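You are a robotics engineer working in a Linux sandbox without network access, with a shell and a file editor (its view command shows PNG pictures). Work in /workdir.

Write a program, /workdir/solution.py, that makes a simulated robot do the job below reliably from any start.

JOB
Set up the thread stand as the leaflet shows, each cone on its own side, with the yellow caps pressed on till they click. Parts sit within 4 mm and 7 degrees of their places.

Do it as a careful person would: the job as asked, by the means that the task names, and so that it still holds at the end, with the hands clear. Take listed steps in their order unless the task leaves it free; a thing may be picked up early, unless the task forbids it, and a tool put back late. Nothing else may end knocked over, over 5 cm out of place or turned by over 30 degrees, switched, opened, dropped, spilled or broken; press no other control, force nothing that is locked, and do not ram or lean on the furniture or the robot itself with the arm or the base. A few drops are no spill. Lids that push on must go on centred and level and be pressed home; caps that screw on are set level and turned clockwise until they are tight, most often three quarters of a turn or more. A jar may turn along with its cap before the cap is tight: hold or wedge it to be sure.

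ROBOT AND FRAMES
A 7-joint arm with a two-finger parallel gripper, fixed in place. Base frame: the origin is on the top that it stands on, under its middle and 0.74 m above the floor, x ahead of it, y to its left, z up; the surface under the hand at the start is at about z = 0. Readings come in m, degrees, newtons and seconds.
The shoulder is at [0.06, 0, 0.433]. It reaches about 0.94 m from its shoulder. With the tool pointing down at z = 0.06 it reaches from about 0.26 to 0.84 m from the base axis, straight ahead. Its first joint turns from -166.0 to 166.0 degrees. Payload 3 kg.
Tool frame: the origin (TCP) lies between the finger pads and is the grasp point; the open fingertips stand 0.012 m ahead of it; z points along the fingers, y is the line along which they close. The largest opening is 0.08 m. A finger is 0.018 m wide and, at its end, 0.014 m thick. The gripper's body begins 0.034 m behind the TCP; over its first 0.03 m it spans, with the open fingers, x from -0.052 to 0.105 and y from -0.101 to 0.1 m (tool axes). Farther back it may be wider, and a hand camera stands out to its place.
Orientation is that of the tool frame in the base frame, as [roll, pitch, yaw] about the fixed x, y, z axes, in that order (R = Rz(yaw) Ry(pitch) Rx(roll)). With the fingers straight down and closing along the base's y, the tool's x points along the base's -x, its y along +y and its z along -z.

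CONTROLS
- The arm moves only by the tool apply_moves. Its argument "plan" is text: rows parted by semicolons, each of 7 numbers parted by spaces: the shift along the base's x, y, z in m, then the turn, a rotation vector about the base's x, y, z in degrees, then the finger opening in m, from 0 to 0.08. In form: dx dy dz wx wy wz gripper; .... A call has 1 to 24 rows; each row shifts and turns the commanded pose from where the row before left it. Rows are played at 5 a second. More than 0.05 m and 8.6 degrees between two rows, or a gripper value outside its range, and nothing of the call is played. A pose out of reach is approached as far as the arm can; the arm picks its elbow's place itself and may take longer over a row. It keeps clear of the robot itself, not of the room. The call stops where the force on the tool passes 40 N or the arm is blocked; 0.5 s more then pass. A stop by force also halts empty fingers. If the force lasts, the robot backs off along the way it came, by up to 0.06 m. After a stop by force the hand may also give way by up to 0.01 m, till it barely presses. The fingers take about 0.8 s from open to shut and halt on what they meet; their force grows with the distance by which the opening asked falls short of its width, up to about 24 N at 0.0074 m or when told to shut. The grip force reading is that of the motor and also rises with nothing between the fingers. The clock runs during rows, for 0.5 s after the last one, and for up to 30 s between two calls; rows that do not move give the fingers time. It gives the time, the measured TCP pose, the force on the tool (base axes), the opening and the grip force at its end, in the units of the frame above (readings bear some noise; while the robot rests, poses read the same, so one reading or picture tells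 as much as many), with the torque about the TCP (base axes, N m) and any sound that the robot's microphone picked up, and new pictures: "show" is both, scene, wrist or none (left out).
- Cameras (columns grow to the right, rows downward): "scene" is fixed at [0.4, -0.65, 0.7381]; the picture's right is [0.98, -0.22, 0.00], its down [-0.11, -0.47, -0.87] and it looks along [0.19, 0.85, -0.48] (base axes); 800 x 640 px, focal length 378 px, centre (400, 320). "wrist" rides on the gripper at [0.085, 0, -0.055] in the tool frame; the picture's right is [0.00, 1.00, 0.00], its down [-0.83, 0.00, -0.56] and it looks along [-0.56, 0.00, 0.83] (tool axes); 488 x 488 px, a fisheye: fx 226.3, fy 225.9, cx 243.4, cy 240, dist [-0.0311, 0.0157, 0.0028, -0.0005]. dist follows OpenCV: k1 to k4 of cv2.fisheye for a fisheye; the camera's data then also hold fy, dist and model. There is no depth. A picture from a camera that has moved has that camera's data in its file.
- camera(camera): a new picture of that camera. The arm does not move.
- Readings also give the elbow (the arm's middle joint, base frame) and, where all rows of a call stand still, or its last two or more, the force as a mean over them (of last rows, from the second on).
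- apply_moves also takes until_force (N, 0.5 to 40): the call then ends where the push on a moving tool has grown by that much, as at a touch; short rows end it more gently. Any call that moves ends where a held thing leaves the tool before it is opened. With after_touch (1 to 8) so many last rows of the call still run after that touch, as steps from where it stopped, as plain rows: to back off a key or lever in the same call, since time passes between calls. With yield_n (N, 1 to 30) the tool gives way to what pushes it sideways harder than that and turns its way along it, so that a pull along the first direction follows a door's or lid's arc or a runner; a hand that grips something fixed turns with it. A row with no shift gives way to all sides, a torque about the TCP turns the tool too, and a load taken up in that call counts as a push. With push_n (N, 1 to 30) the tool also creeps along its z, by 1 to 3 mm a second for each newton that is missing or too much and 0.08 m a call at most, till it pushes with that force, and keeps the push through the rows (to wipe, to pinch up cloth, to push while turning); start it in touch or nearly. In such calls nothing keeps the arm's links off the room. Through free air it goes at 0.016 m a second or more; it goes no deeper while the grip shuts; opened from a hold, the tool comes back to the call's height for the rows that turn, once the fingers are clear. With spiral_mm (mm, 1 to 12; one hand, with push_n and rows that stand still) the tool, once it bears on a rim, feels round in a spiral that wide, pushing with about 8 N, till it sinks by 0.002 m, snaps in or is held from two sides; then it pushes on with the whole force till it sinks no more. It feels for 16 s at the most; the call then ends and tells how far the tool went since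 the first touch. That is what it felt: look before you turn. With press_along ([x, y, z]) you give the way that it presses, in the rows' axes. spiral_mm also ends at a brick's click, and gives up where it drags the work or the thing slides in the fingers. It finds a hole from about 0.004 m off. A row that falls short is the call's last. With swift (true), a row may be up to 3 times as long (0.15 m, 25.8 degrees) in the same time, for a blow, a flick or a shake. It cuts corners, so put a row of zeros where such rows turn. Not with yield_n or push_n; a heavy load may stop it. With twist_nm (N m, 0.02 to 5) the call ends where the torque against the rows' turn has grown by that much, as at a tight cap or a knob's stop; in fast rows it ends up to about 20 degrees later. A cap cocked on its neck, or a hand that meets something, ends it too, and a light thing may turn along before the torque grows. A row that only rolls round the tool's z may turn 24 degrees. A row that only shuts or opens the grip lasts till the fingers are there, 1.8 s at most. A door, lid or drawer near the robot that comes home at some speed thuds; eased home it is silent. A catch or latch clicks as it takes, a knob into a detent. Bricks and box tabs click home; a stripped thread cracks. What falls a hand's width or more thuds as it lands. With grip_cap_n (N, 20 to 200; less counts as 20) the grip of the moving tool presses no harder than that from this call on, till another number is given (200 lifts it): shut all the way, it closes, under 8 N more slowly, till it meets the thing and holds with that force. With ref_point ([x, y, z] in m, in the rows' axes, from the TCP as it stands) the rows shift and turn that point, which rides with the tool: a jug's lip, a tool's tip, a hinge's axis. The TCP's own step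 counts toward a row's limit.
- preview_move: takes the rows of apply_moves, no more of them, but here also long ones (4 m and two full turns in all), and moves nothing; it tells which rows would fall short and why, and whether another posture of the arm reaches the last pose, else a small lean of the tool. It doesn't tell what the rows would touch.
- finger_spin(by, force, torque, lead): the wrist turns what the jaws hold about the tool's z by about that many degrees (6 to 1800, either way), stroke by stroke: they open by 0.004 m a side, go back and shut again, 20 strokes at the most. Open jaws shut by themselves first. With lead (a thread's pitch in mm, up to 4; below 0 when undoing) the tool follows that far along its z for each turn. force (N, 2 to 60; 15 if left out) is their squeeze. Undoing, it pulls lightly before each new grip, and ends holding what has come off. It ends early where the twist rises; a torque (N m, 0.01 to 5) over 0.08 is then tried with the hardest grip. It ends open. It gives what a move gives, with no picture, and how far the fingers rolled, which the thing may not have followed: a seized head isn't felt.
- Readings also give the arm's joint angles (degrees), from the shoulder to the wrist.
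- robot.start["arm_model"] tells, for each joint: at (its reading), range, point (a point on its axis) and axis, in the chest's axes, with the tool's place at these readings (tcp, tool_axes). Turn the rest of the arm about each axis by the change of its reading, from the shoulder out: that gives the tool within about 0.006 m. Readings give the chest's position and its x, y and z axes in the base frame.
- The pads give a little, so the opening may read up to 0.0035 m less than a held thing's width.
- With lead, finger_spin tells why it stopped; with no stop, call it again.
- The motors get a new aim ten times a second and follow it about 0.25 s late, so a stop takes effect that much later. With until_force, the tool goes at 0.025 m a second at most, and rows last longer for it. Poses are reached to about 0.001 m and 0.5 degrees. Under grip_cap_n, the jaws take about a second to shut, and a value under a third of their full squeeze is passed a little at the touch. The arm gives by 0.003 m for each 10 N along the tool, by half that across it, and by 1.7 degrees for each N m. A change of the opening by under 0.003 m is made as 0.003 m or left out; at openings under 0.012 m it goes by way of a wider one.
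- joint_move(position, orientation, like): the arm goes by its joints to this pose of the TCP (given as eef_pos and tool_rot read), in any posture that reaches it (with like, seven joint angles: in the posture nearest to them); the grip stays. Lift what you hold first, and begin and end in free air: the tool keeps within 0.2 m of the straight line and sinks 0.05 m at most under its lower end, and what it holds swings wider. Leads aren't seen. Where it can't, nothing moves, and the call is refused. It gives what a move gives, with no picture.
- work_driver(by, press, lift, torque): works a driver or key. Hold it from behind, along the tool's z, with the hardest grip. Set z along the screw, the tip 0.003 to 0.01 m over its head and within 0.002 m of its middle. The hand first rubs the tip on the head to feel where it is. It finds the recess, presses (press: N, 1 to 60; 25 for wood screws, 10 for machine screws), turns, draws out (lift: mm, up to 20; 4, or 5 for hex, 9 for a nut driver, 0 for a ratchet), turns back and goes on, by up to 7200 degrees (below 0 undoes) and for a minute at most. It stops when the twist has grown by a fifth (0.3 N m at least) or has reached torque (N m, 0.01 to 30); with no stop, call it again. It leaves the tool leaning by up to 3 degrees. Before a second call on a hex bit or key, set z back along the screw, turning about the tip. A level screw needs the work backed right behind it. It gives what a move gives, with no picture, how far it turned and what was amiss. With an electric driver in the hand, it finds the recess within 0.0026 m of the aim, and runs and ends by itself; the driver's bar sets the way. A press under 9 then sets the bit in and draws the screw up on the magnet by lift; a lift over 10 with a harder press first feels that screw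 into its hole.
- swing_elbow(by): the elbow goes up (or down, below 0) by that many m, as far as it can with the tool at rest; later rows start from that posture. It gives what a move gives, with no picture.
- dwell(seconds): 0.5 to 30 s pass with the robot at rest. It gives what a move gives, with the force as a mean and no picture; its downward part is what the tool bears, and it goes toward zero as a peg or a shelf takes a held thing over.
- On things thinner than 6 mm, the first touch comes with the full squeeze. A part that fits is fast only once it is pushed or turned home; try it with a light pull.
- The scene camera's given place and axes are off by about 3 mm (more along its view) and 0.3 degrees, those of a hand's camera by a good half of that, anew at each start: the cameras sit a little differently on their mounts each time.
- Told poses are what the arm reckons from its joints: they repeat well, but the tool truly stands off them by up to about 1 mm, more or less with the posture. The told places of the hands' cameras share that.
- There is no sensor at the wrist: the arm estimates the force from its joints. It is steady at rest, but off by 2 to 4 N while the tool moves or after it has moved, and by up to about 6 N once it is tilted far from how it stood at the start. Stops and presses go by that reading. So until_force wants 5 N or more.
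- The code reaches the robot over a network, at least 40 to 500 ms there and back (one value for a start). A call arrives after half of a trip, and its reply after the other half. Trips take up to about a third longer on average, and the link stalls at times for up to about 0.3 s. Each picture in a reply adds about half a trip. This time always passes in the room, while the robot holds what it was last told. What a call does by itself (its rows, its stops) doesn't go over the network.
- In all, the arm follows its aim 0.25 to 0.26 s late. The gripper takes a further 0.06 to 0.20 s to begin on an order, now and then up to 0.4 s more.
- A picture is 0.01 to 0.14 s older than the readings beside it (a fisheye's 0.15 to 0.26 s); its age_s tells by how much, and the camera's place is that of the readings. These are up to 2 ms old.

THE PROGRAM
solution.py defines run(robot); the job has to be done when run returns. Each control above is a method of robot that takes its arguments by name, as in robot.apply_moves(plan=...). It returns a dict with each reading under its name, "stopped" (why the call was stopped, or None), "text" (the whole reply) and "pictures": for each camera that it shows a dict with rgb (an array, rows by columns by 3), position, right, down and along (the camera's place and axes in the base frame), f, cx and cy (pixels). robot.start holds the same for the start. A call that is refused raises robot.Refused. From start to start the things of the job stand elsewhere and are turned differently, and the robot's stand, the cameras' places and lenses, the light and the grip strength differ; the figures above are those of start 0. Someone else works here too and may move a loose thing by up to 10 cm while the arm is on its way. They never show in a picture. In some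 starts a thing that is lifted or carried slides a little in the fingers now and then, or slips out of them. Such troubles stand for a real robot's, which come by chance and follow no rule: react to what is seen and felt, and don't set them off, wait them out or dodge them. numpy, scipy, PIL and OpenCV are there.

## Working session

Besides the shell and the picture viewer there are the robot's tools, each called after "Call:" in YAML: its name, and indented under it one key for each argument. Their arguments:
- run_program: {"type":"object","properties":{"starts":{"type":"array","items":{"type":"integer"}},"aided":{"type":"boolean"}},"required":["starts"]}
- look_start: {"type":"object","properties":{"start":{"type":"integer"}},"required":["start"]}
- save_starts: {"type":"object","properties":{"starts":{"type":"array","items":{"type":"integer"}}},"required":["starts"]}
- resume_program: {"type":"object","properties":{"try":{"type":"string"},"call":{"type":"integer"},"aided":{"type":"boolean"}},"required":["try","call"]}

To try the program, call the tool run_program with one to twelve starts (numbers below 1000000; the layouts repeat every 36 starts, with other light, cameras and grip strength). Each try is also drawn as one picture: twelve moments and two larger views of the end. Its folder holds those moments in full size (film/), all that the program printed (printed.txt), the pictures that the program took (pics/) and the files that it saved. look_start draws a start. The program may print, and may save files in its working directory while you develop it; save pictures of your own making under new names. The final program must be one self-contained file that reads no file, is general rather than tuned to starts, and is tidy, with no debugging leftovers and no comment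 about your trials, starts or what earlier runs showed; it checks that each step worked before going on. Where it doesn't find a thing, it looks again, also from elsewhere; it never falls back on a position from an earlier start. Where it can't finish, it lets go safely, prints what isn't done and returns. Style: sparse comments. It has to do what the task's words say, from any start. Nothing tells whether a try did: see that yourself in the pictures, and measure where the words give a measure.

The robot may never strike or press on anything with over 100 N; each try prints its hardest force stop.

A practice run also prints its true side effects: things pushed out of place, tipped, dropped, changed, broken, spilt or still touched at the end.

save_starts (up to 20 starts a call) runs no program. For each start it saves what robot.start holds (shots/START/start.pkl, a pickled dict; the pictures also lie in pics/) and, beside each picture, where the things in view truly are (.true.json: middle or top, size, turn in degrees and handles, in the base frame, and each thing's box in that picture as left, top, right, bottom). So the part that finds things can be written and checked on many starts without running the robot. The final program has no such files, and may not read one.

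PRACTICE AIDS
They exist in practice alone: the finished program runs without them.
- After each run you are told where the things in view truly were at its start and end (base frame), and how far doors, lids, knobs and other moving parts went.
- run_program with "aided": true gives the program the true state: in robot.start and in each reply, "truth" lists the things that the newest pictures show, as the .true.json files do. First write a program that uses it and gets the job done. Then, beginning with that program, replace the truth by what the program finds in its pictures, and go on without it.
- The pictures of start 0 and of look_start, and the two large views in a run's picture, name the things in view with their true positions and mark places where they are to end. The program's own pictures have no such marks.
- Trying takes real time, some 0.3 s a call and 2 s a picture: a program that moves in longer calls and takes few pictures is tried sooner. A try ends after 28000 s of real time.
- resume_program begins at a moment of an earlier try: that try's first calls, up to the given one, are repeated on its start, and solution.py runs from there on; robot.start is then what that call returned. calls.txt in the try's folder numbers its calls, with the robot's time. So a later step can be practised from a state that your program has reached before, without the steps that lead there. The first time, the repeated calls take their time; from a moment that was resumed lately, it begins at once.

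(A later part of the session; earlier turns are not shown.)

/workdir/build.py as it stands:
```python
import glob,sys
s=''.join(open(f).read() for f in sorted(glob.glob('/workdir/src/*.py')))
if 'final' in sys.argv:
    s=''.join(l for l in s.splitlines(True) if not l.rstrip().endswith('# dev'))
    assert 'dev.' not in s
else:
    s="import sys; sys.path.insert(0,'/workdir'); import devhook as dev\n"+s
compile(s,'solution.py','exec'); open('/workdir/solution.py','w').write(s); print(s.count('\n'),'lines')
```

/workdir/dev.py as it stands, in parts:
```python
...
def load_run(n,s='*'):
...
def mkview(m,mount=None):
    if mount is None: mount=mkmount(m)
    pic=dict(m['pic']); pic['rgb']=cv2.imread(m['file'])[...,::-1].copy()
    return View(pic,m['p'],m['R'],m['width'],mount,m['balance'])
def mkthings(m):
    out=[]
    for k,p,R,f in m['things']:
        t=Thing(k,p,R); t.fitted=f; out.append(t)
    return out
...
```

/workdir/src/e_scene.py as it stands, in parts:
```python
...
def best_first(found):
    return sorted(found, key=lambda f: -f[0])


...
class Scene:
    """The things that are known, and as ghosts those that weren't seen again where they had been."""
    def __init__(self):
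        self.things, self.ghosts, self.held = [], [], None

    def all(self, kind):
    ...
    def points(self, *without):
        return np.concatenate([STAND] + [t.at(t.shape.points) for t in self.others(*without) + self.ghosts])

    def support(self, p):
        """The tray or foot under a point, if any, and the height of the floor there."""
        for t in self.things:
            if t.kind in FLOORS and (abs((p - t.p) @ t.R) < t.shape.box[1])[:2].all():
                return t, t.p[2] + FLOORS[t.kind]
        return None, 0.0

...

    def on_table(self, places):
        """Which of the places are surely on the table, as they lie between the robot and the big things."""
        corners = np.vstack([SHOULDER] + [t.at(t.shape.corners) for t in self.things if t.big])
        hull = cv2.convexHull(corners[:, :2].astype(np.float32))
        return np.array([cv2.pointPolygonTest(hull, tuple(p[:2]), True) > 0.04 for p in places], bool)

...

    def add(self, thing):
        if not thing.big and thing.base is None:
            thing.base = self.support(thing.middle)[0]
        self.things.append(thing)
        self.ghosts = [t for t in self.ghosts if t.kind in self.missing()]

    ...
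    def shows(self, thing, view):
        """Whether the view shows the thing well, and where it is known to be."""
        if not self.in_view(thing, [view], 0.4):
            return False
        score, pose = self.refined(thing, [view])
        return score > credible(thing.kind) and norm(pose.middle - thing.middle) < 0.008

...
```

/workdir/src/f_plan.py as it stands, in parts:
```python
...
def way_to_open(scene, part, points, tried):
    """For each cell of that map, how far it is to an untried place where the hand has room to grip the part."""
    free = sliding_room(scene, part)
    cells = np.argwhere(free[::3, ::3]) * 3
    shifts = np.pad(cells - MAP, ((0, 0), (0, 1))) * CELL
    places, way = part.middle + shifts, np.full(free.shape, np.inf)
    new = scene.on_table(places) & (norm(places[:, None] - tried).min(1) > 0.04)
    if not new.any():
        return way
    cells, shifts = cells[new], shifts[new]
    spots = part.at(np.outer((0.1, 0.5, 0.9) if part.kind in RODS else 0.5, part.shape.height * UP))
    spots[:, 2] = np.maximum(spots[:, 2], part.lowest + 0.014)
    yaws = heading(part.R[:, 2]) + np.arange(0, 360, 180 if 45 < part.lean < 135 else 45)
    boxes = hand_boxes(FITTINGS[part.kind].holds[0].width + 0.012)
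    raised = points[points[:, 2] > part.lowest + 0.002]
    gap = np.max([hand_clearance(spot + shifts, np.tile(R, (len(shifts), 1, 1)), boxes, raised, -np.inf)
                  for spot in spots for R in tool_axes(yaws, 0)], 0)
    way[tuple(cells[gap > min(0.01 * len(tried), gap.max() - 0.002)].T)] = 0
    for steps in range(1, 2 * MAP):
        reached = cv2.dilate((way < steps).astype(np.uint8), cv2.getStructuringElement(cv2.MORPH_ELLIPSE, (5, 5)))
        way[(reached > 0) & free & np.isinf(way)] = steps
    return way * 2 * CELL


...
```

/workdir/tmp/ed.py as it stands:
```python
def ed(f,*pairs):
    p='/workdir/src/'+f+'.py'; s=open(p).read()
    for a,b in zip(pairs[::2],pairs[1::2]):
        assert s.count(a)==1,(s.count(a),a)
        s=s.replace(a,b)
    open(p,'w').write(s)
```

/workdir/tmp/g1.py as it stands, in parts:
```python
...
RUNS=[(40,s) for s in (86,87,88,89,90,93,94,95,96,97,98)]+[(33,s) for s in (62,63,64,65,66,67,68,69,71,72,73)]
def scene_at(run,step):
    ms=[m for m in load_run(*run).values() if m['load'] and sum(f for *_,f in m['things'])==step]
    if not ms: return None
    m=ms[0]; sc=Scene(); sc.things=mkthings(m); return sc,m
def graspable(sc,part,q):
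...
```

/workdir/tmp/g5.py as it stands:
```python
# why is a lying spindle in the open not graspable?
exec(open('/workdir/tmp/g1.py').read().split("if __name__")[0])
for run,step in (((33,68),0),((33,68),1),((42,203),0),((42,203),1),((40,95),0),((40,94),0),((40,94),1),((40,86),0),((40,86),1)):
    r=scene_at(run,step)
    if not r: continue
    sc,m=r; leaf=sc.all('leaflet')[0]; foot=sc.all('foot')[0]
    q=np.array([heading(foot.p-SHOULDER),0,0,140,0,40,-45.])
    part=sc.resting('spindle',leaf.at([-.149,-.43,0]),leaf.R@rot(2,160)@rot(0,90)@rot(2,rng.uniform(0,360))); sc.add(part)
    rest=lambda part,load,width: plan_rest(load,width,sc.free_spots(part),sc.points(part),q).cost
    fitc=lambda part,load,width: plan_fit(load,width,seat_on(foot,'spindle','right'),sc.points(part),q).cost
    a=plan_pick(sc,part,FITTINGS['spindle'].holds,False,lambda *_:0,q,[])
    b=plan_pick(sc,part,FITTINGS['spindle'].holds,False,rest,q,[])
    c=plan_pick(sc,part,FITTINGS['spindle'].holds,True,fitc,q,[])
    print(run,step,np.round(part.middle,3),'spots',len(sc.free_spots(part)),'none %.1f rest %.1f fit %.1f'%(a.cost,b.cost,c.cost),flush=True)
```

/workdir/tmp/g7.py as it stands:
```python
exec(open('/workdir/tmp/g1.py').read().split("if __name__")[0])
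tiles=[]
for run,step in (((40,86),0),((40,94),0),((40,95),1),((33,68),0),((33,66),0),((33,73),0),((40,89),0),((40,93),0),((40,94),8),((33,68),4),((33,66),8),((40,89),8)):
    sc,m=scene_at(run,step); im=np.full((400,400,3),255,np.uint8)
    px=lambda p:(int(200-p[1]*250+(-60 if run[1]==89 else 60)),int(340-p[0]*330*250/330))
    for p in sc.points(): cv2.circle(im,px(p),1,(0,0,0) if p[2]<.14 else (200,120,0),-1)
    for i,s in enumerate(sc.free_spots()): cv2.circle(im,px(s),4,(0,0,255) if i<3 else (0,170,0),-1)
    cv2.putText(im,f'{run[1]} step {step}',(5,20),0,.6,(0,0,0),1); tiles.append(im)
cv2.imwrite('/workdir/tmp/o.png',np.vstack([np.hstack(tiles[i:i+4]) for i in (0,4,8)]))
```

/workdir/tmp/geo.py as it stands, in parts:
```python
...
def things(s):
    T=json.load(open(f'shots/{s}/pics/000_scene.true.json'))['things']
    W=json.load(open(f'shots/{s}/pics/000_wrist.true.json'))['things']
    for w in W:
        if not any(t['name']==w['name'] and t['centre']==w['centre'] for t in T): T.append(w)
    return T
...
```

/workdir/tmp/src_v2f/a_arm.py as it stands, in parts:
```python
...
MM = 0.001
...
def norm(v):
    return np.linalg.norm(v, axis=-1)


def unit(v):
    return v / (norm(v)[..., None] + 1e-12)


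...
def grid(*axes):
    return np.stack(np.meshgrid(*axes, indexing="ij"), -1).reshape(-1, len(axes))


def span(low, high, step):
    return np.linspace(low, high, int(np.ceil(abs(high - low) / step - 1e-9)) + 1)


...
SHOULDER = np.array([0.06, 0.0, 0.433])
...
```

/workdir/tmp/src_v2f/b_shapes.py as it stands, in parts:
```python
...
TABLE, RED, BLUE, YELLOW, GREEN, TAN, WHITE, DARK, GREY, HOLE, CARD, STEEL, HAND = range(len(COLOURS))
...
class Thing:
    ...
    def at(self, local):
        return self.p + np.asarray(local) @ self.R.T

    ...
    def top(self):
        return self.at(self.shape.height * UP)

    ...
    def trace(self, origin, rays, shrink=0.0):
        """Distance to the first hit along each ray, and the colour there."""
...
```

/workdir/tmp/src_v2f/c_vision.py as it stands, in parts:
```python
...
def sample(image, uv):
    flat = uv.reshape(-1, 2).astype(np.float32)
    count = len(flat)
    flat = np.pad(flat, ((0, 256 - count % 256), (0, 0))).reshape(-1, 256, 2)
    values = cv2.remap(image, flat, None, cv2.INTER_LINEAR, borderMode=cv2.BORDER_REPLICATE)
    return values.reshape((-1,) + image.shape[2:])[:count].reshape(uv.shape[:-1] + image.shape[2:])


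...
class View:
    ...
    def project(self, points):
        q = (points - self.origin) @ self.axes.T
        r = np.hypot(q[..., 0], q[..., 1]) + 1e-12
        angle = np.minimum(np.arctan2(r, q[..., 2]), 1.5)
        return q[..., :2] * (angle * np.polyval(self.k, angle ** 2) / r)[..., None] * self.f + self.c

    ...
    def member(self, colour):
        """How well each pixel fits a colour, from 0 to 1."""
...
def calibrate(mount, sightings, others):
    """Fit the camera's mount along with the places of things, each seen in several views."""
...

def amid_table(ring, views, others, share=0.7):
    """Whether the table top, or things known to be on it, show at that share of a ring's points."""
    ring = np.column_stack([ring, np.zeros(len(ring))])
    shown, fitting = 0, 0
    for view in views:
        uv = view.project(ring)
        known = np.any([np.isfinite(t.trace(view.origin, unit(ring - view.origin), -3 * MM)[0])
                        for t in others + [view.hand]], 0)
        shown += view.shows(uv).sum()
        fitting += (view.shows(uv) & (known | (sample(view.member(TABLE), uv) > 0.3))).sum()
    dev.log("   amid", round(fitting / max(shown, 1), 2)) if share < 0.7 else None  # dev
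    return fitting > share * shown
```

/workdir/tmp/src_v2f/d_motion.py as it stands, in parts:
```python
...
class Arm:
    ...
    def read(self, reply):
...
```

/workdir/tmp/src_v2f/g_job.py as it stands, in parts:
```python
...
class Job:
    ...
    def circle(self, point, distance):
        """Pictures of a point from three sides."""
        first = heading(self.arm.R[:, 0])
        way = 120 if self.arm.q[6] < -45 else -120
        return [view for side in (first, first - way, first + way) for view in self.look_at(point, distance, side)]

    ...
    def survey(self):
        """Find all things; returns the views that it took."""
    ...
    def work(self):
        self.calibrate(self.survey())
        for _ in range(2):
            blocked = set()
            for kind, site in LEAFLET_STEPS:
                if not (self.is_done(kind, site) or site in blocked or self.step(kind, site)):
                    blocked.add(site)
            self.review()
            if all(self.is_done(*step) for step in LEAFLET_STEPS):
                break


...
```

View /workdir/tmp/o.png

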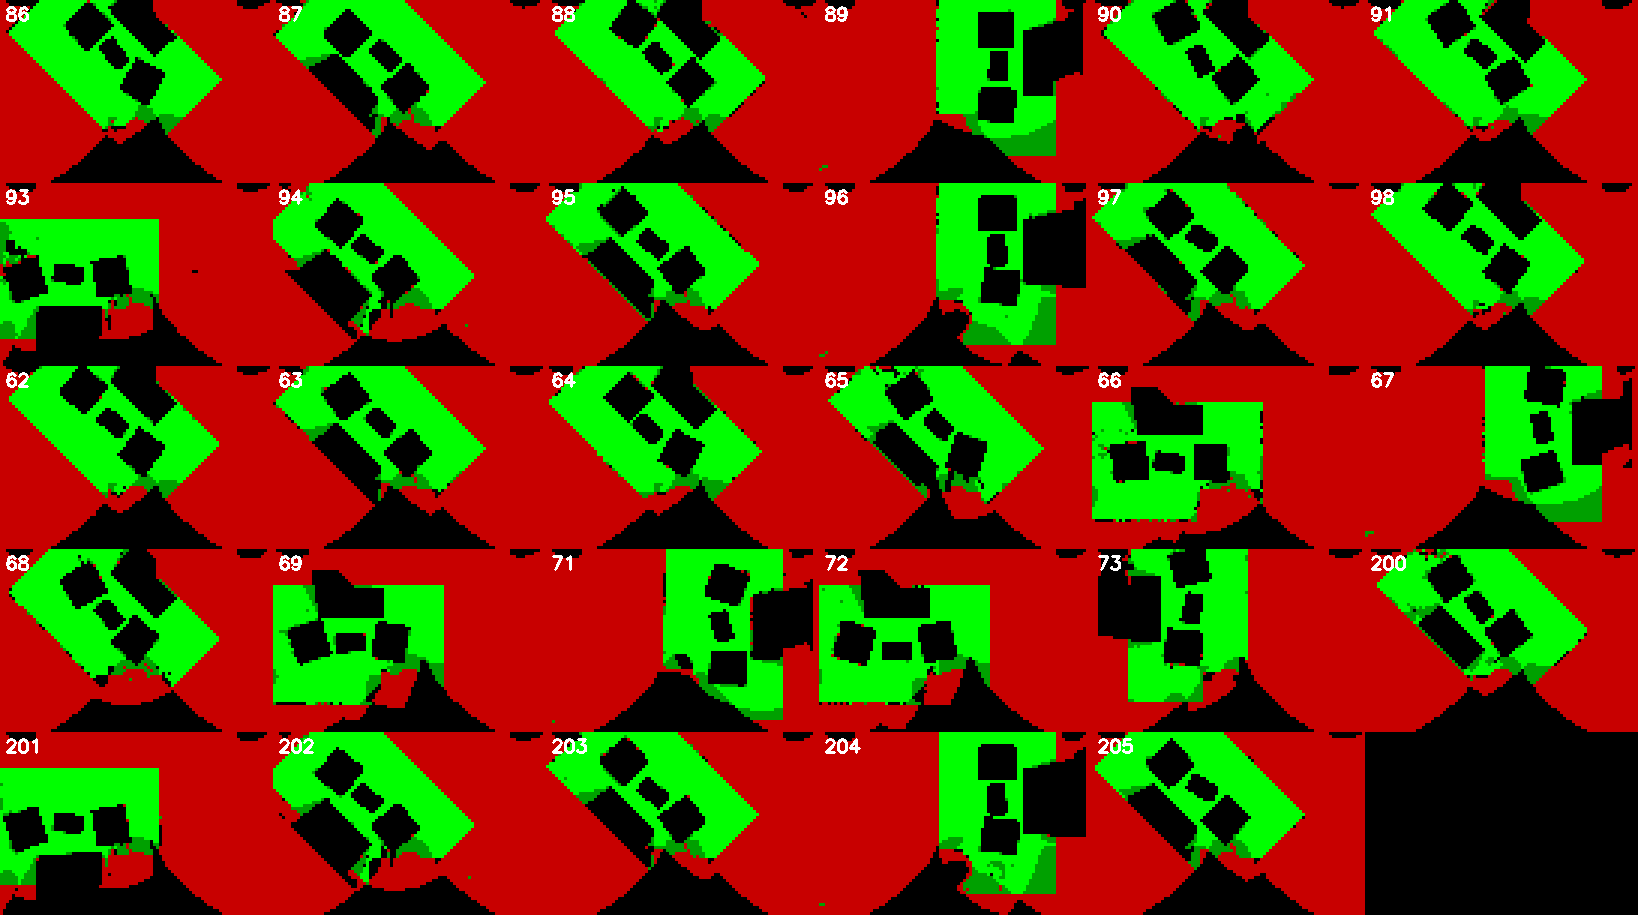

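```bash
cd /workdir; cat > tmp/e1.py <<'EOF'
exec(open('/workdir/tmp/ed.py').read())
ed('c_vision','''def amid_table(ring, views, others, share=0.7):
    """Whether the table top, or things known to be on it, show at that share of a ring's points."""
    ring = np.column_stack([ring, np.zeros(len(ring))])
    shown, fitting = 0, 0
    for view in views:
        uv = view.project(ring)
        known = np.any([np.isfinite(t.trace(view.origin, unit(ring - view.origin), -3 * MM)[0])
                        for t in others + [view.hand]], 0)
        shown += view.shows(uv).sum()
        fitting += (view.shows(uv) & (known | (sample(view.member(TABLE), uv) > 0.3))).sum()
    dev.log("   amid", round(fitting / max(shown, 1), 2)) if share < 0.7 else None  # dev
    return fitting > share * shown
''','''def table_votes(places, views, others):
    """For places at table height, how many views show the table top, one of the things, or something else."""
    places, votes = np.column_stack([places, np.zeros(len(places))]), np.zeros((3, len(places)))
    for view in views:
        uv, rays = view.project(places), unit(places - view.origin)
        known = np.any([np.isfinite(t.trace(view.origin, rays, -3 * MM)[0]) for t in others + [view.hand]], 0)
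        bare = sample(view.member(TABLE), uv) > 0.3
        votes += view.shows(uv) & [bare & ~known, known, ~bare & ~known]
    return votes


def amid_table(ring, views, others, share=0.7):
    """Whether the table top, or things known to be on it, show at that share of a ring's points."""
    votes = table_votes(ring, views, others)
    return votes[:2].sum() > share * votes.sum()


def bare_table(views, others):
    """Places well within the patches where the views show the bare table top."""
    xs, ys = span(-0.3, 0.9, 0.02), span(-0.9, 0.9, 0.02)
    bare, _, foreign = table_votes(grid(xs, ys), views, others).reshape(3, len(xs), len(ys))
    return grid(xs, ys)[cv2.erode(np.uint8(bare > foreign + 1), np.ones((7, 7))).ravel() > 0]
''')
ed('e_scene','''        self.things, self.ghosts, self.held = [], [], None
''','''        self.things, self.ghosts, self.held, self.bare = [], [], None, np.zeros((0, 2))
''')
ed('e_scene','''        """Which of the places are surely on the table, as they lie between the robot and the big things."""
        corners = np.vstack([SHOULDER] + [t.at(t.shape.corners) for t in self.things if t.big])
        hull = cv2.convexHull(corners[:, :2].astype(np.float32))
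''','''        """Which of the places are surely on the table: between the robot, the big things and where it showed bare."""
        corners = np.vstack([SHOULDER] + [t.at(t.shape.corners) for t in self.things if t.big])
        hull = cv2.convexHull(np.vstack([corners[:, :2], self.bare]).astype(np.float32))
''')
ed('g_job','''        self.calibrate(self.survey())
''','''        views = self.survey()
        self.calibrate(views)
        self.scene.bare = bare_table(views, self.scene.things)
''')
EOF
python3 tmp/e1.py; python3 build.py
python3 - <<'EOF'
s=open('/workdir/tmp/g1.py').read()
s=s.replace("""    ms=[m for m in load_run(*run).values() if m['load'] and sum(f for *_,f in m['things'])==step]
    if not ms: return None
    m=ms[0]; sc=Scene(); sc.things=mkthings(m); return sc,m""","""    every=list(load_run(*run).values()); ms=[m for m in every if m['load'] and sum(f for *_,f in m['things'])==step]
    if not ms: return None
    if run not in BARE:
        m0=[m for m in every if m['load']][0]; BARE[run]=bare_table([mkview(dict(m,balance=m0['balance'])) for m in every[:11]],mkthings(m0))
    m=ms[0]; sc=Scene(); sc.things=mkthings(m); sc.bare=BARE[run]; return sc,m""").replace("def scene_at","BARE={}\ndef scene_at")
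open('/workdir/tmp/g1.py','w').write(s)
s=open('/workdir/tmp/g7.py').read()
s=s.replace("    for p in sc.points():","    GG=grid(span(-.3,1,.01),span(-1,1,.01))\n    for p in GG[sc.on_table(GG)]: cv2.circle(im,px(p),2,(210,255,210),-1)\n    for p in sc.points():")
open('/workdir/tmp/g7.py','w').write(s)
EOF
python3 tmp/g5.py 1 1; python3 tmp/g7.py 1 1
```

```text
2056 lines
(33, 68) 0 [0.468 0.364 0.006] spots 10 none 3.2 rest 2.6 fit 2.6
(33, 68) 1 [0.468 0.364 0.006] spots 10 none 3.3 rest 3.3 fit 3.7
(42, 203) 0 [ 0.521 -0.01   0.006] spots 10 none 6.1 rest 6.2 fit 6.5
(42, 203) 1 [ 0.521 -0.01   0.006] spots 10 none 4.5 rest 4.5 fit 5.7
(40, 95) 0 [ 0.521 -0.01   0.006] spots 10 none 6.2 rest 6.2 fit 6.6
(40, 94) 0 [0.449 0.061 0.006] spots 10 none 5.5 rest 5.6 fit inf
(40, 94) 1 [0.449 0.061 0.006] spots 10 none 5.5 rest 5.6 fit inf
(40, 86) 0 [0.551 0.368 0.006] spots 10 none 4.6 rest 4.6 fit 4.6
(40, 86) 1 [0.551 0.368 0.006] spots 10 none 4.7 rest 4.4 fit 4.7
```

View /workdir/tmp/o.png

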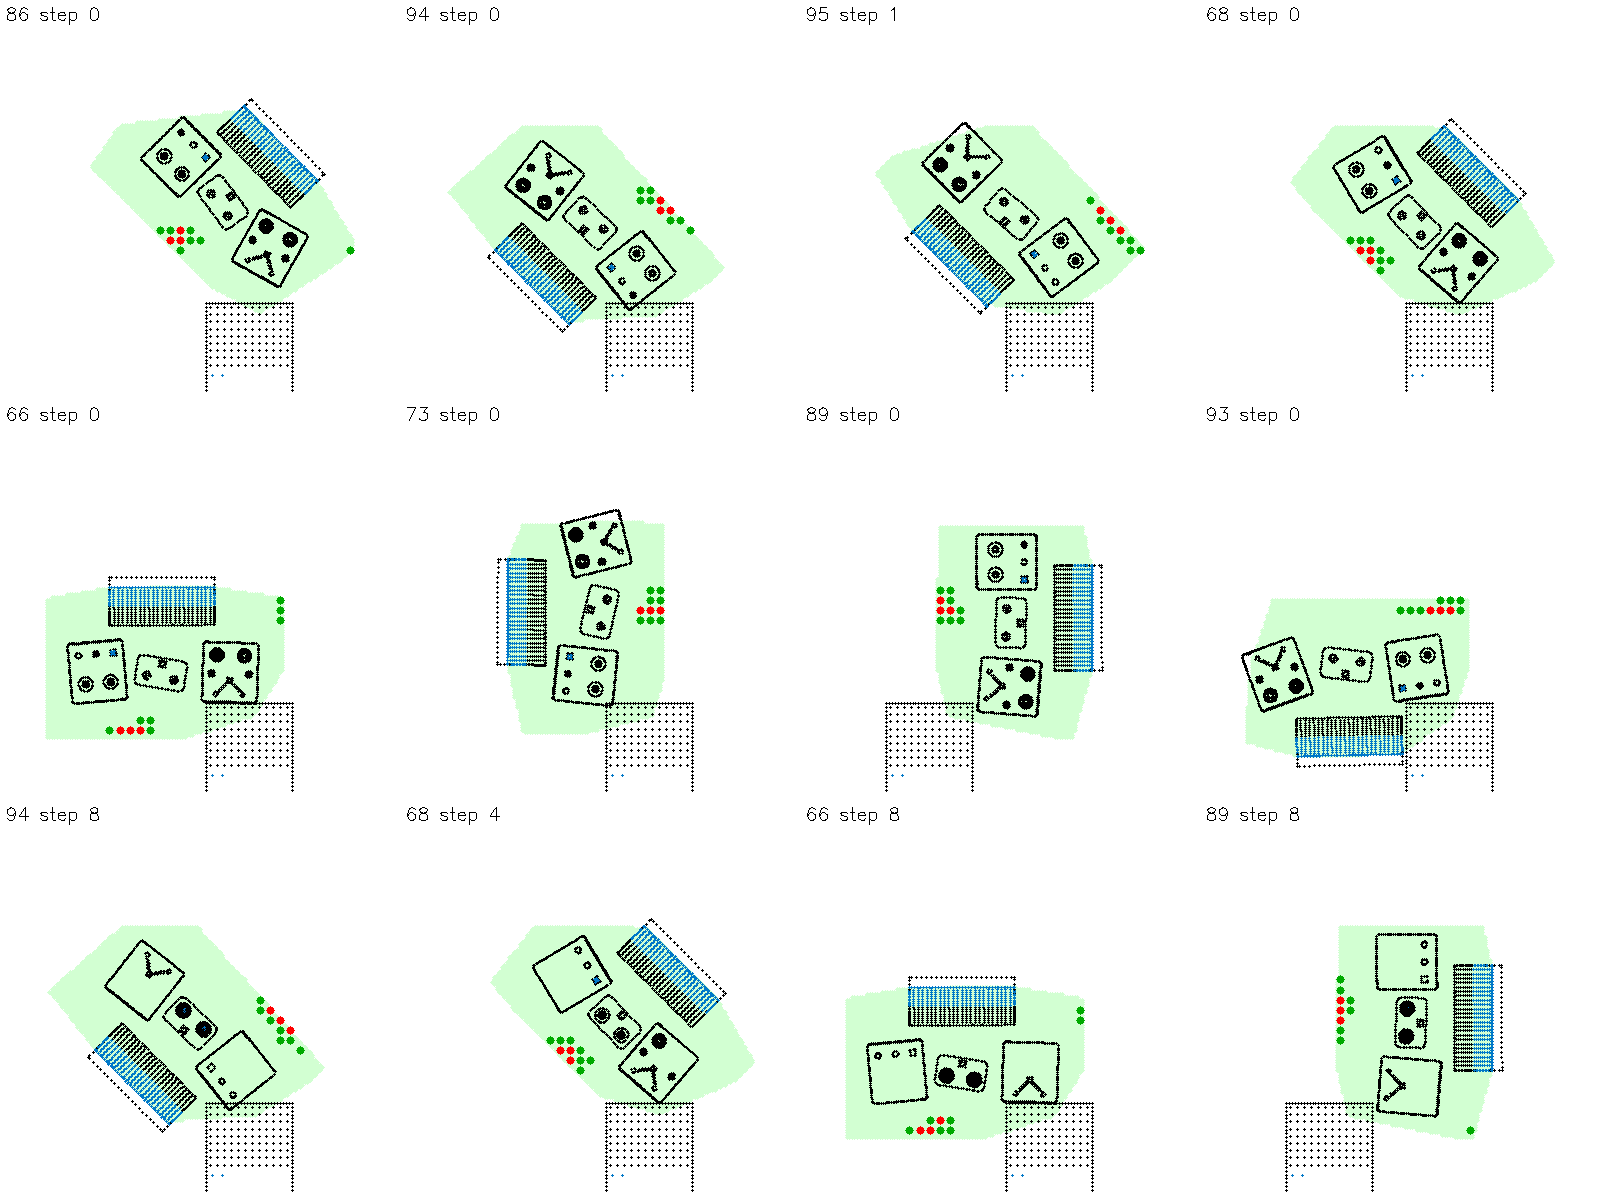

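```bash
cd /workdir; cat > tmp/e1.py <<'EOF'
exec(open('/workdir/tmp/ed.py').read())
s=open('/workdir/src/e_scene.py').read()
a=s.index('    def on_table'); b=s.index('    def add(self')
ed('e_scene',s[a:b],'''    def inland(self, places):
        """How far the places are inside what is surely table: between the robot, the big things and bare patches."""
        corners = np.vstack([SHOULDER] + [t.at(t.shape.corners) for t in self.things if t.big])
        hull = cv2.convexHull(np.vstack([corners[:, :2], self.bare]).astype(np.float32))
        return np.array([cv2.pointPolygonTest(hull, tuple(p[:2]), True) for p in places])

    def free_spots(self, *without):
        """The roomiest places on the trays and on the table, away from its edge and from what stands tall."""
        points, rated = self.points(*without), []
        places = grid(span(0, 0.8, 0.04), span(-0.8, 0.8, 0.04))
        for (x, y), inland in zip(places, self.inland(places)):
            base, floor = self.support(np.array([x, y, 0]))
            distances = norm(points[:, :2] - [x, y])
            room = distances[points[:, 2] > floor + 0.001].min(initial=min(inland, 0.1))
            if room > 0.05 and (base is None or base.kind != "foot"):
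                room += distances[points[:, 2] > 0.14].min(initial=0.2) / 3 + 0.03 * bool(base)
                rated.append((room - abs(np.hypot(x, y) - 0.53) / 5, [x, y, floor]))
        return np.array([spot for _, spot in best_first(rated)[:10]]).reshape(-1, 3)

''')
ed('f_plan','new = scene.on_table(places) & (','new = (scene.inland(places) > 0.06) & (')
EOF
python3 tmp/e1.py; python3 build.py; sed -i 's/sc.on_table(GG)/sc.inland(GG)>0/' tmp/g7.py; python3 tmp/g7.py 1 1; (timeout 560 python3 tmp/g4.py 1 45 > tmp/g4_1.txt &) ; timeout 560 python3 tmp/g4.py 2 45 > tmp/g4_2.txt; sleep 10; cat tmp/g4_[12].txt | grep -oE "DIRECT|FREED|LIMIT|STUCK" | sort | uniq -c; grep -hE "LIMIT|STUCK" tmp/g4_[12].txt
```

```text
2056 lines
     41 DIRECT
     44 FREED
      5 STUCK
1/5 91 spindle [  41 -125] 5 [  99 -110] [ 129 -113] [ 159 -111] STUCK 6s
1/17 91 spindle [ 101 -100] 0 [  19 -157] [  61 -115] [ 161 -107] STUCK 4s
1/20 200 mast [ -60 -153] -4 [  40 -159] [  93 -132] STUCK 6s
1/25 200 spindle [-106 -101] 0 [  -9 -124] [  91 -131] [ 187 -102] [ 212 -119] STUCK 7s
2/8 96 spindle [-129 -100] 0 STUCK 2s
```

View /workdir/tmp/o.png

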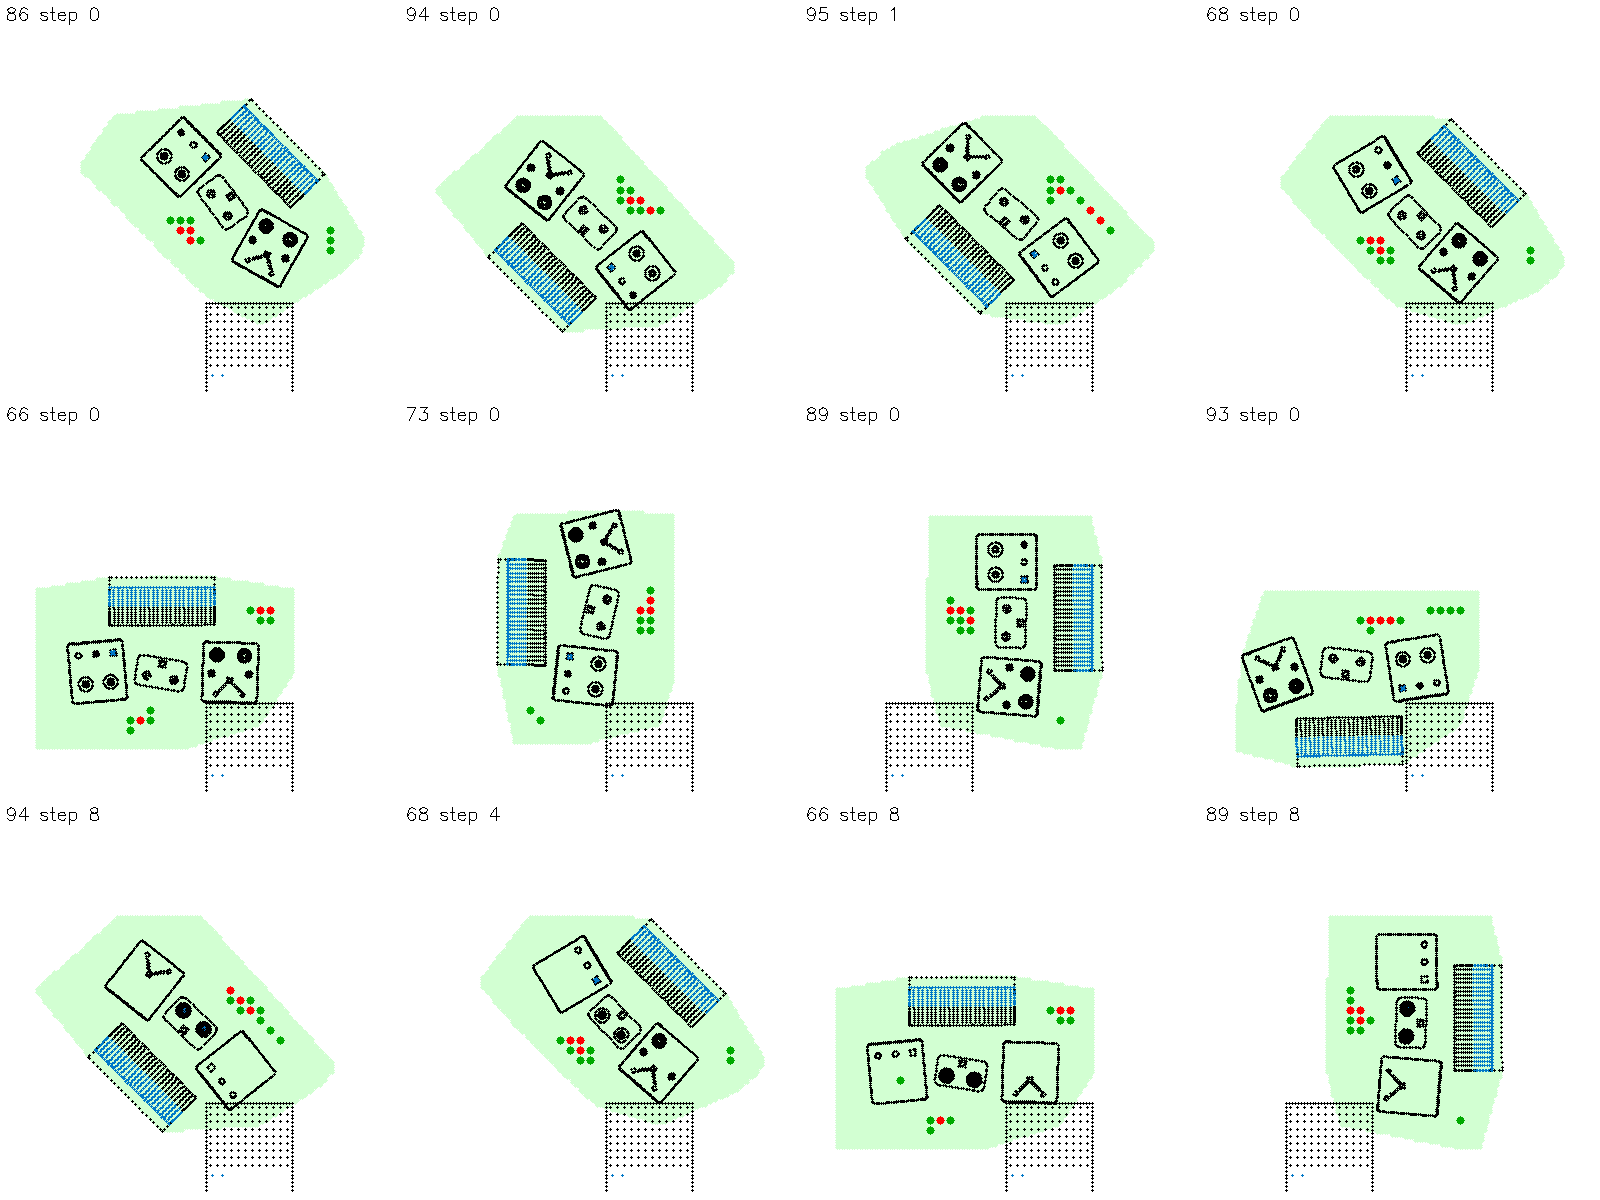

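```bash
cd /workdir; cp -r src tmp/src_v2g; cat devhook.py; cat tmp/ev.sh; echo '{"spindle":1,"mast":1,"where":[0.6,0.95]}' > sabotage.json; python3 build.py
```

```text
import pickle, time, numpy as np
KIND={'thread stand foot':'foot','cone spindle':'spindle','cone holder':'holder','red thread cone':'red cone','blue thread cone':'blue cone','guide mast':'mast','thread guide':'guide','spindle cap':'cap','thread stand leaflet':'leaflet','thread cone tray':'cone tray','spindle tray':'spindle tray'}
SAB={}; F=None; V=None; truth=[]; t=0; n=0; calls=0; known={}; t0=time.process_time()
def begin(robot):
    global F,V,n,calls,known,truth,t0
    global SAB
    import json,os
    SAB=json.load(open('/workdir/sabotage.json')) if os.path.exists('/workdir/sabotage.json') else {}
    F=open('log.txt','w'); V=open('views.pkl','wb'); n=0; calls=-1; known={}; truth=[]; t0=time.process_time()
def log(*a):
    if F: print('%6.1f c%d'%(t,calls),*a,file=F,flush=True)
def reply(r):
    global truth,t,calls
    t=r.get('t',t); calls+=1
    if r.get('pictures') and r.get('truth') is not None: truth=r['truth']
    if r.get('stopped'): log('   stopped:',str(r['stopped'])[:200])
    for l in r.get('text','').split('\n'):
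        if any(w in l for w in('sound','click','thud','heard','microphone')): log('   SOUND',l)
def view(job,v,pic):
    global n
    n+=1
    for k in {x['name'] for x in truth}:
        now=[x for x in truth if x['name']==k]
        if job.load is not None and KIND.get(k)==job.load.kind: known.pop(k,None); continue
        for x in now:
            old=known.get(k,[]); d=[np.linalg.norm(np.array(o['centre'])-x['centre']) for o in old]
            if len(old)>=(2 if k in('cone spindle','cone holder','spindle cap') else 1) and min(d)>.003 and len(now)==len(old):
                o=old[int(np.argmin(d))]; log('   MOVED',k,o['centre'],o['yaw'],'->',x['centre'],x['yaw'],'tilt',x['tilt'],'tcp',np.round(v.tool_p,3)); known[k]=[y for y in old if y is not o]+[x]
            elif not d or min(d)>.003: known[k]=old+[x]
    if V:
        pickle.dump(dict(n=n,call=calls,pic={k:x for k,x in pic.items() if k!='rgb'},p=v.tool_p,R=v.tool_R,width=job.arm.width,mount=job.mount.error.copy(),place=job.mount.place,axes=job.mount.axes,balance=v.balance,truth=truth,
            things=[(x.kind,x.p.copy(),x.R.copy(),x.fitted) for x in job.scene.things],load=job.load and (job.load.kind,job.load.p,job.load.R)),V); V.flush()
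    log('-- view',n,'tcp',np.round(v.tool_p,3),'cpu %.0f'%(time.process_time()-t0))
def found(what,th,score,*more):
    c=[x for x in truth if KIND.get(x['name'])==th.kind]; s=''
    if c:
        m=th.middle; x=min(c,key=lambda x:np.linalg.norm(np.array(x['centre'])-m)); e=(m-x['centre'])*1000
        s='err %5.1f %5.1f %5.1f'%tuple(e)
        if th.shape.symmetry: s+=' yaw %4.1f'%((np.degrees(np.arctan2(th.R[1,0],th.R[0,0]))-x['yaw']+th.shape.symmetry/2)%th.shape.symmetry-th.shape.symmetry/2)
        s+=' lean %.1f/%s'%(th.lean,x['tilt'])
    else: s='at %.0f %.0f %.0f lean %.1f'%(*(th.middle*1000),th.lean)
    log('  ',what,th.kind,'%.2f'%score,s,*more)

def sabotage(job,path):
    """Deliberate drops for practice, as listed in /workdir/sabotage.json: {kind: how many times}."""
    if not path or not job.load or SAB.get(job.load.kind,0)<=0 or job.tries<2 or getattr(job.hold,'dropped',None)==calls: return
    import inspect
    if inspect.stack()[2].function!='put': return
    SAB[job.load.kind]-=1; g=job.travel.__func__.__globals__; arm=job.arm; norm=g['norm']
    rng=np.random.default_rng(int(abs(arm.q).sum()*100)); qs=[arm.q]+path
    P=[g['forward'](q)[0] for q in qs]; L=np.r_[0,np.cumsum([norm(a-b) for a,b in zip(P,P[1:])])]
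    u=rng.uniform(*SAB.get('where',(0.05,0.95)))*L[-1]; i=np.searchsorted(L,u)-1; q=qs[i]+(qs[i+1]-qs[i])*(u-L[i])/(L[i+1]-L[i])
    for w in qs[1:i+1]+[q]: arm.swing(arm.q,w)
    d=g['unit'](P[i+1]-P[i])*min(0.03,(L[i+1]-u)/2); w=arm.width
    arm.read(arm.robot.apply_moves(plan='; '.join(['%.4f %.4f %.4f 0 0 0 %.4f'%(*d,min(.08,w+.008))]*2+['0 0 0 0 0 0 %.4f'%min(.08,w+.008)]*3))); arm.aim=(arm.p,arm.R); arm.grip(0)
    log('DROP',job.load.kind,np.round(arm.p,3).tolist()); raise g['Trouble']('dropped on purpose')
def end(job):
    log('END cpu %.0f'%(time.process_time()-t0))

def restore(job):
    """For resume_program: sabotage.json {"resume": [run, start, view number]} gives the job its state of then."""
    if 'resume' not in SAB: return
    run,start,number=SAB['resume']; g=job.travel.__func__.__globals__
    f=open('/workdir/runs/%03d_start%d/views.pkl'%(run,start),'rb')
    while True:
        m=pickle.load(f)
        if m['n']==number: break
    job.mount.place,job.mount.axes,job.mount.error,job.balance=m['place'],m['axes'],m['mount'].copy(),m['balance']
    for k,p,R,fitted in m['things']:
        if not fitted: job.scene.add(g['Thing'](k,p,R,0.012 if k in g['RODS'] and R[2,2]>.99 else None))
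    for k,p,R,fitted in m['things']:
        if fitted:
            site=min(g['SITES'],key=lambda s:np.linalg.norm(g['seat_on'](job.foot,k,s).p-p)); seat=g['seat_on'](job.foot,k,site)
            seat.fitted=True; job.scene.add(seat); job.stacks[site].append(seat)
    job.survey=lambda:None; job.calibrate=lambda v:None
#!/bin/bash
# the unusual events of a run
for d in /workdir/runs/$(printf %03d $1)_start${2:-*}; do echo "== $(basename $d)"
awk '/TROUBLE|DROP/{f=1} /DROP|TROUBLE|REFUSED|NO ROUTE|MOVED|set down|drag|touched|press home|slid |thud|END/{print;next} f&&/peck .0. 0. 0./{print;next} f&&/discover.*True|pick |gripped|on site|DOUBT/{print} /on site/{if($0!~/ 0\.[01][0-9] /)f=0}' $d/log.txt | sed 's/hold \[ *[-0-9.]* *[-0-9.]* *\([-0-9.]*\) *\] \(0\.[0-9][0-9][0-9]\)[0-9]*/hold \1 \2/; s/  */ /g' | cut -c1-120 | grep -v -E "thud|dropped on purpose"; done
2056 lines
```

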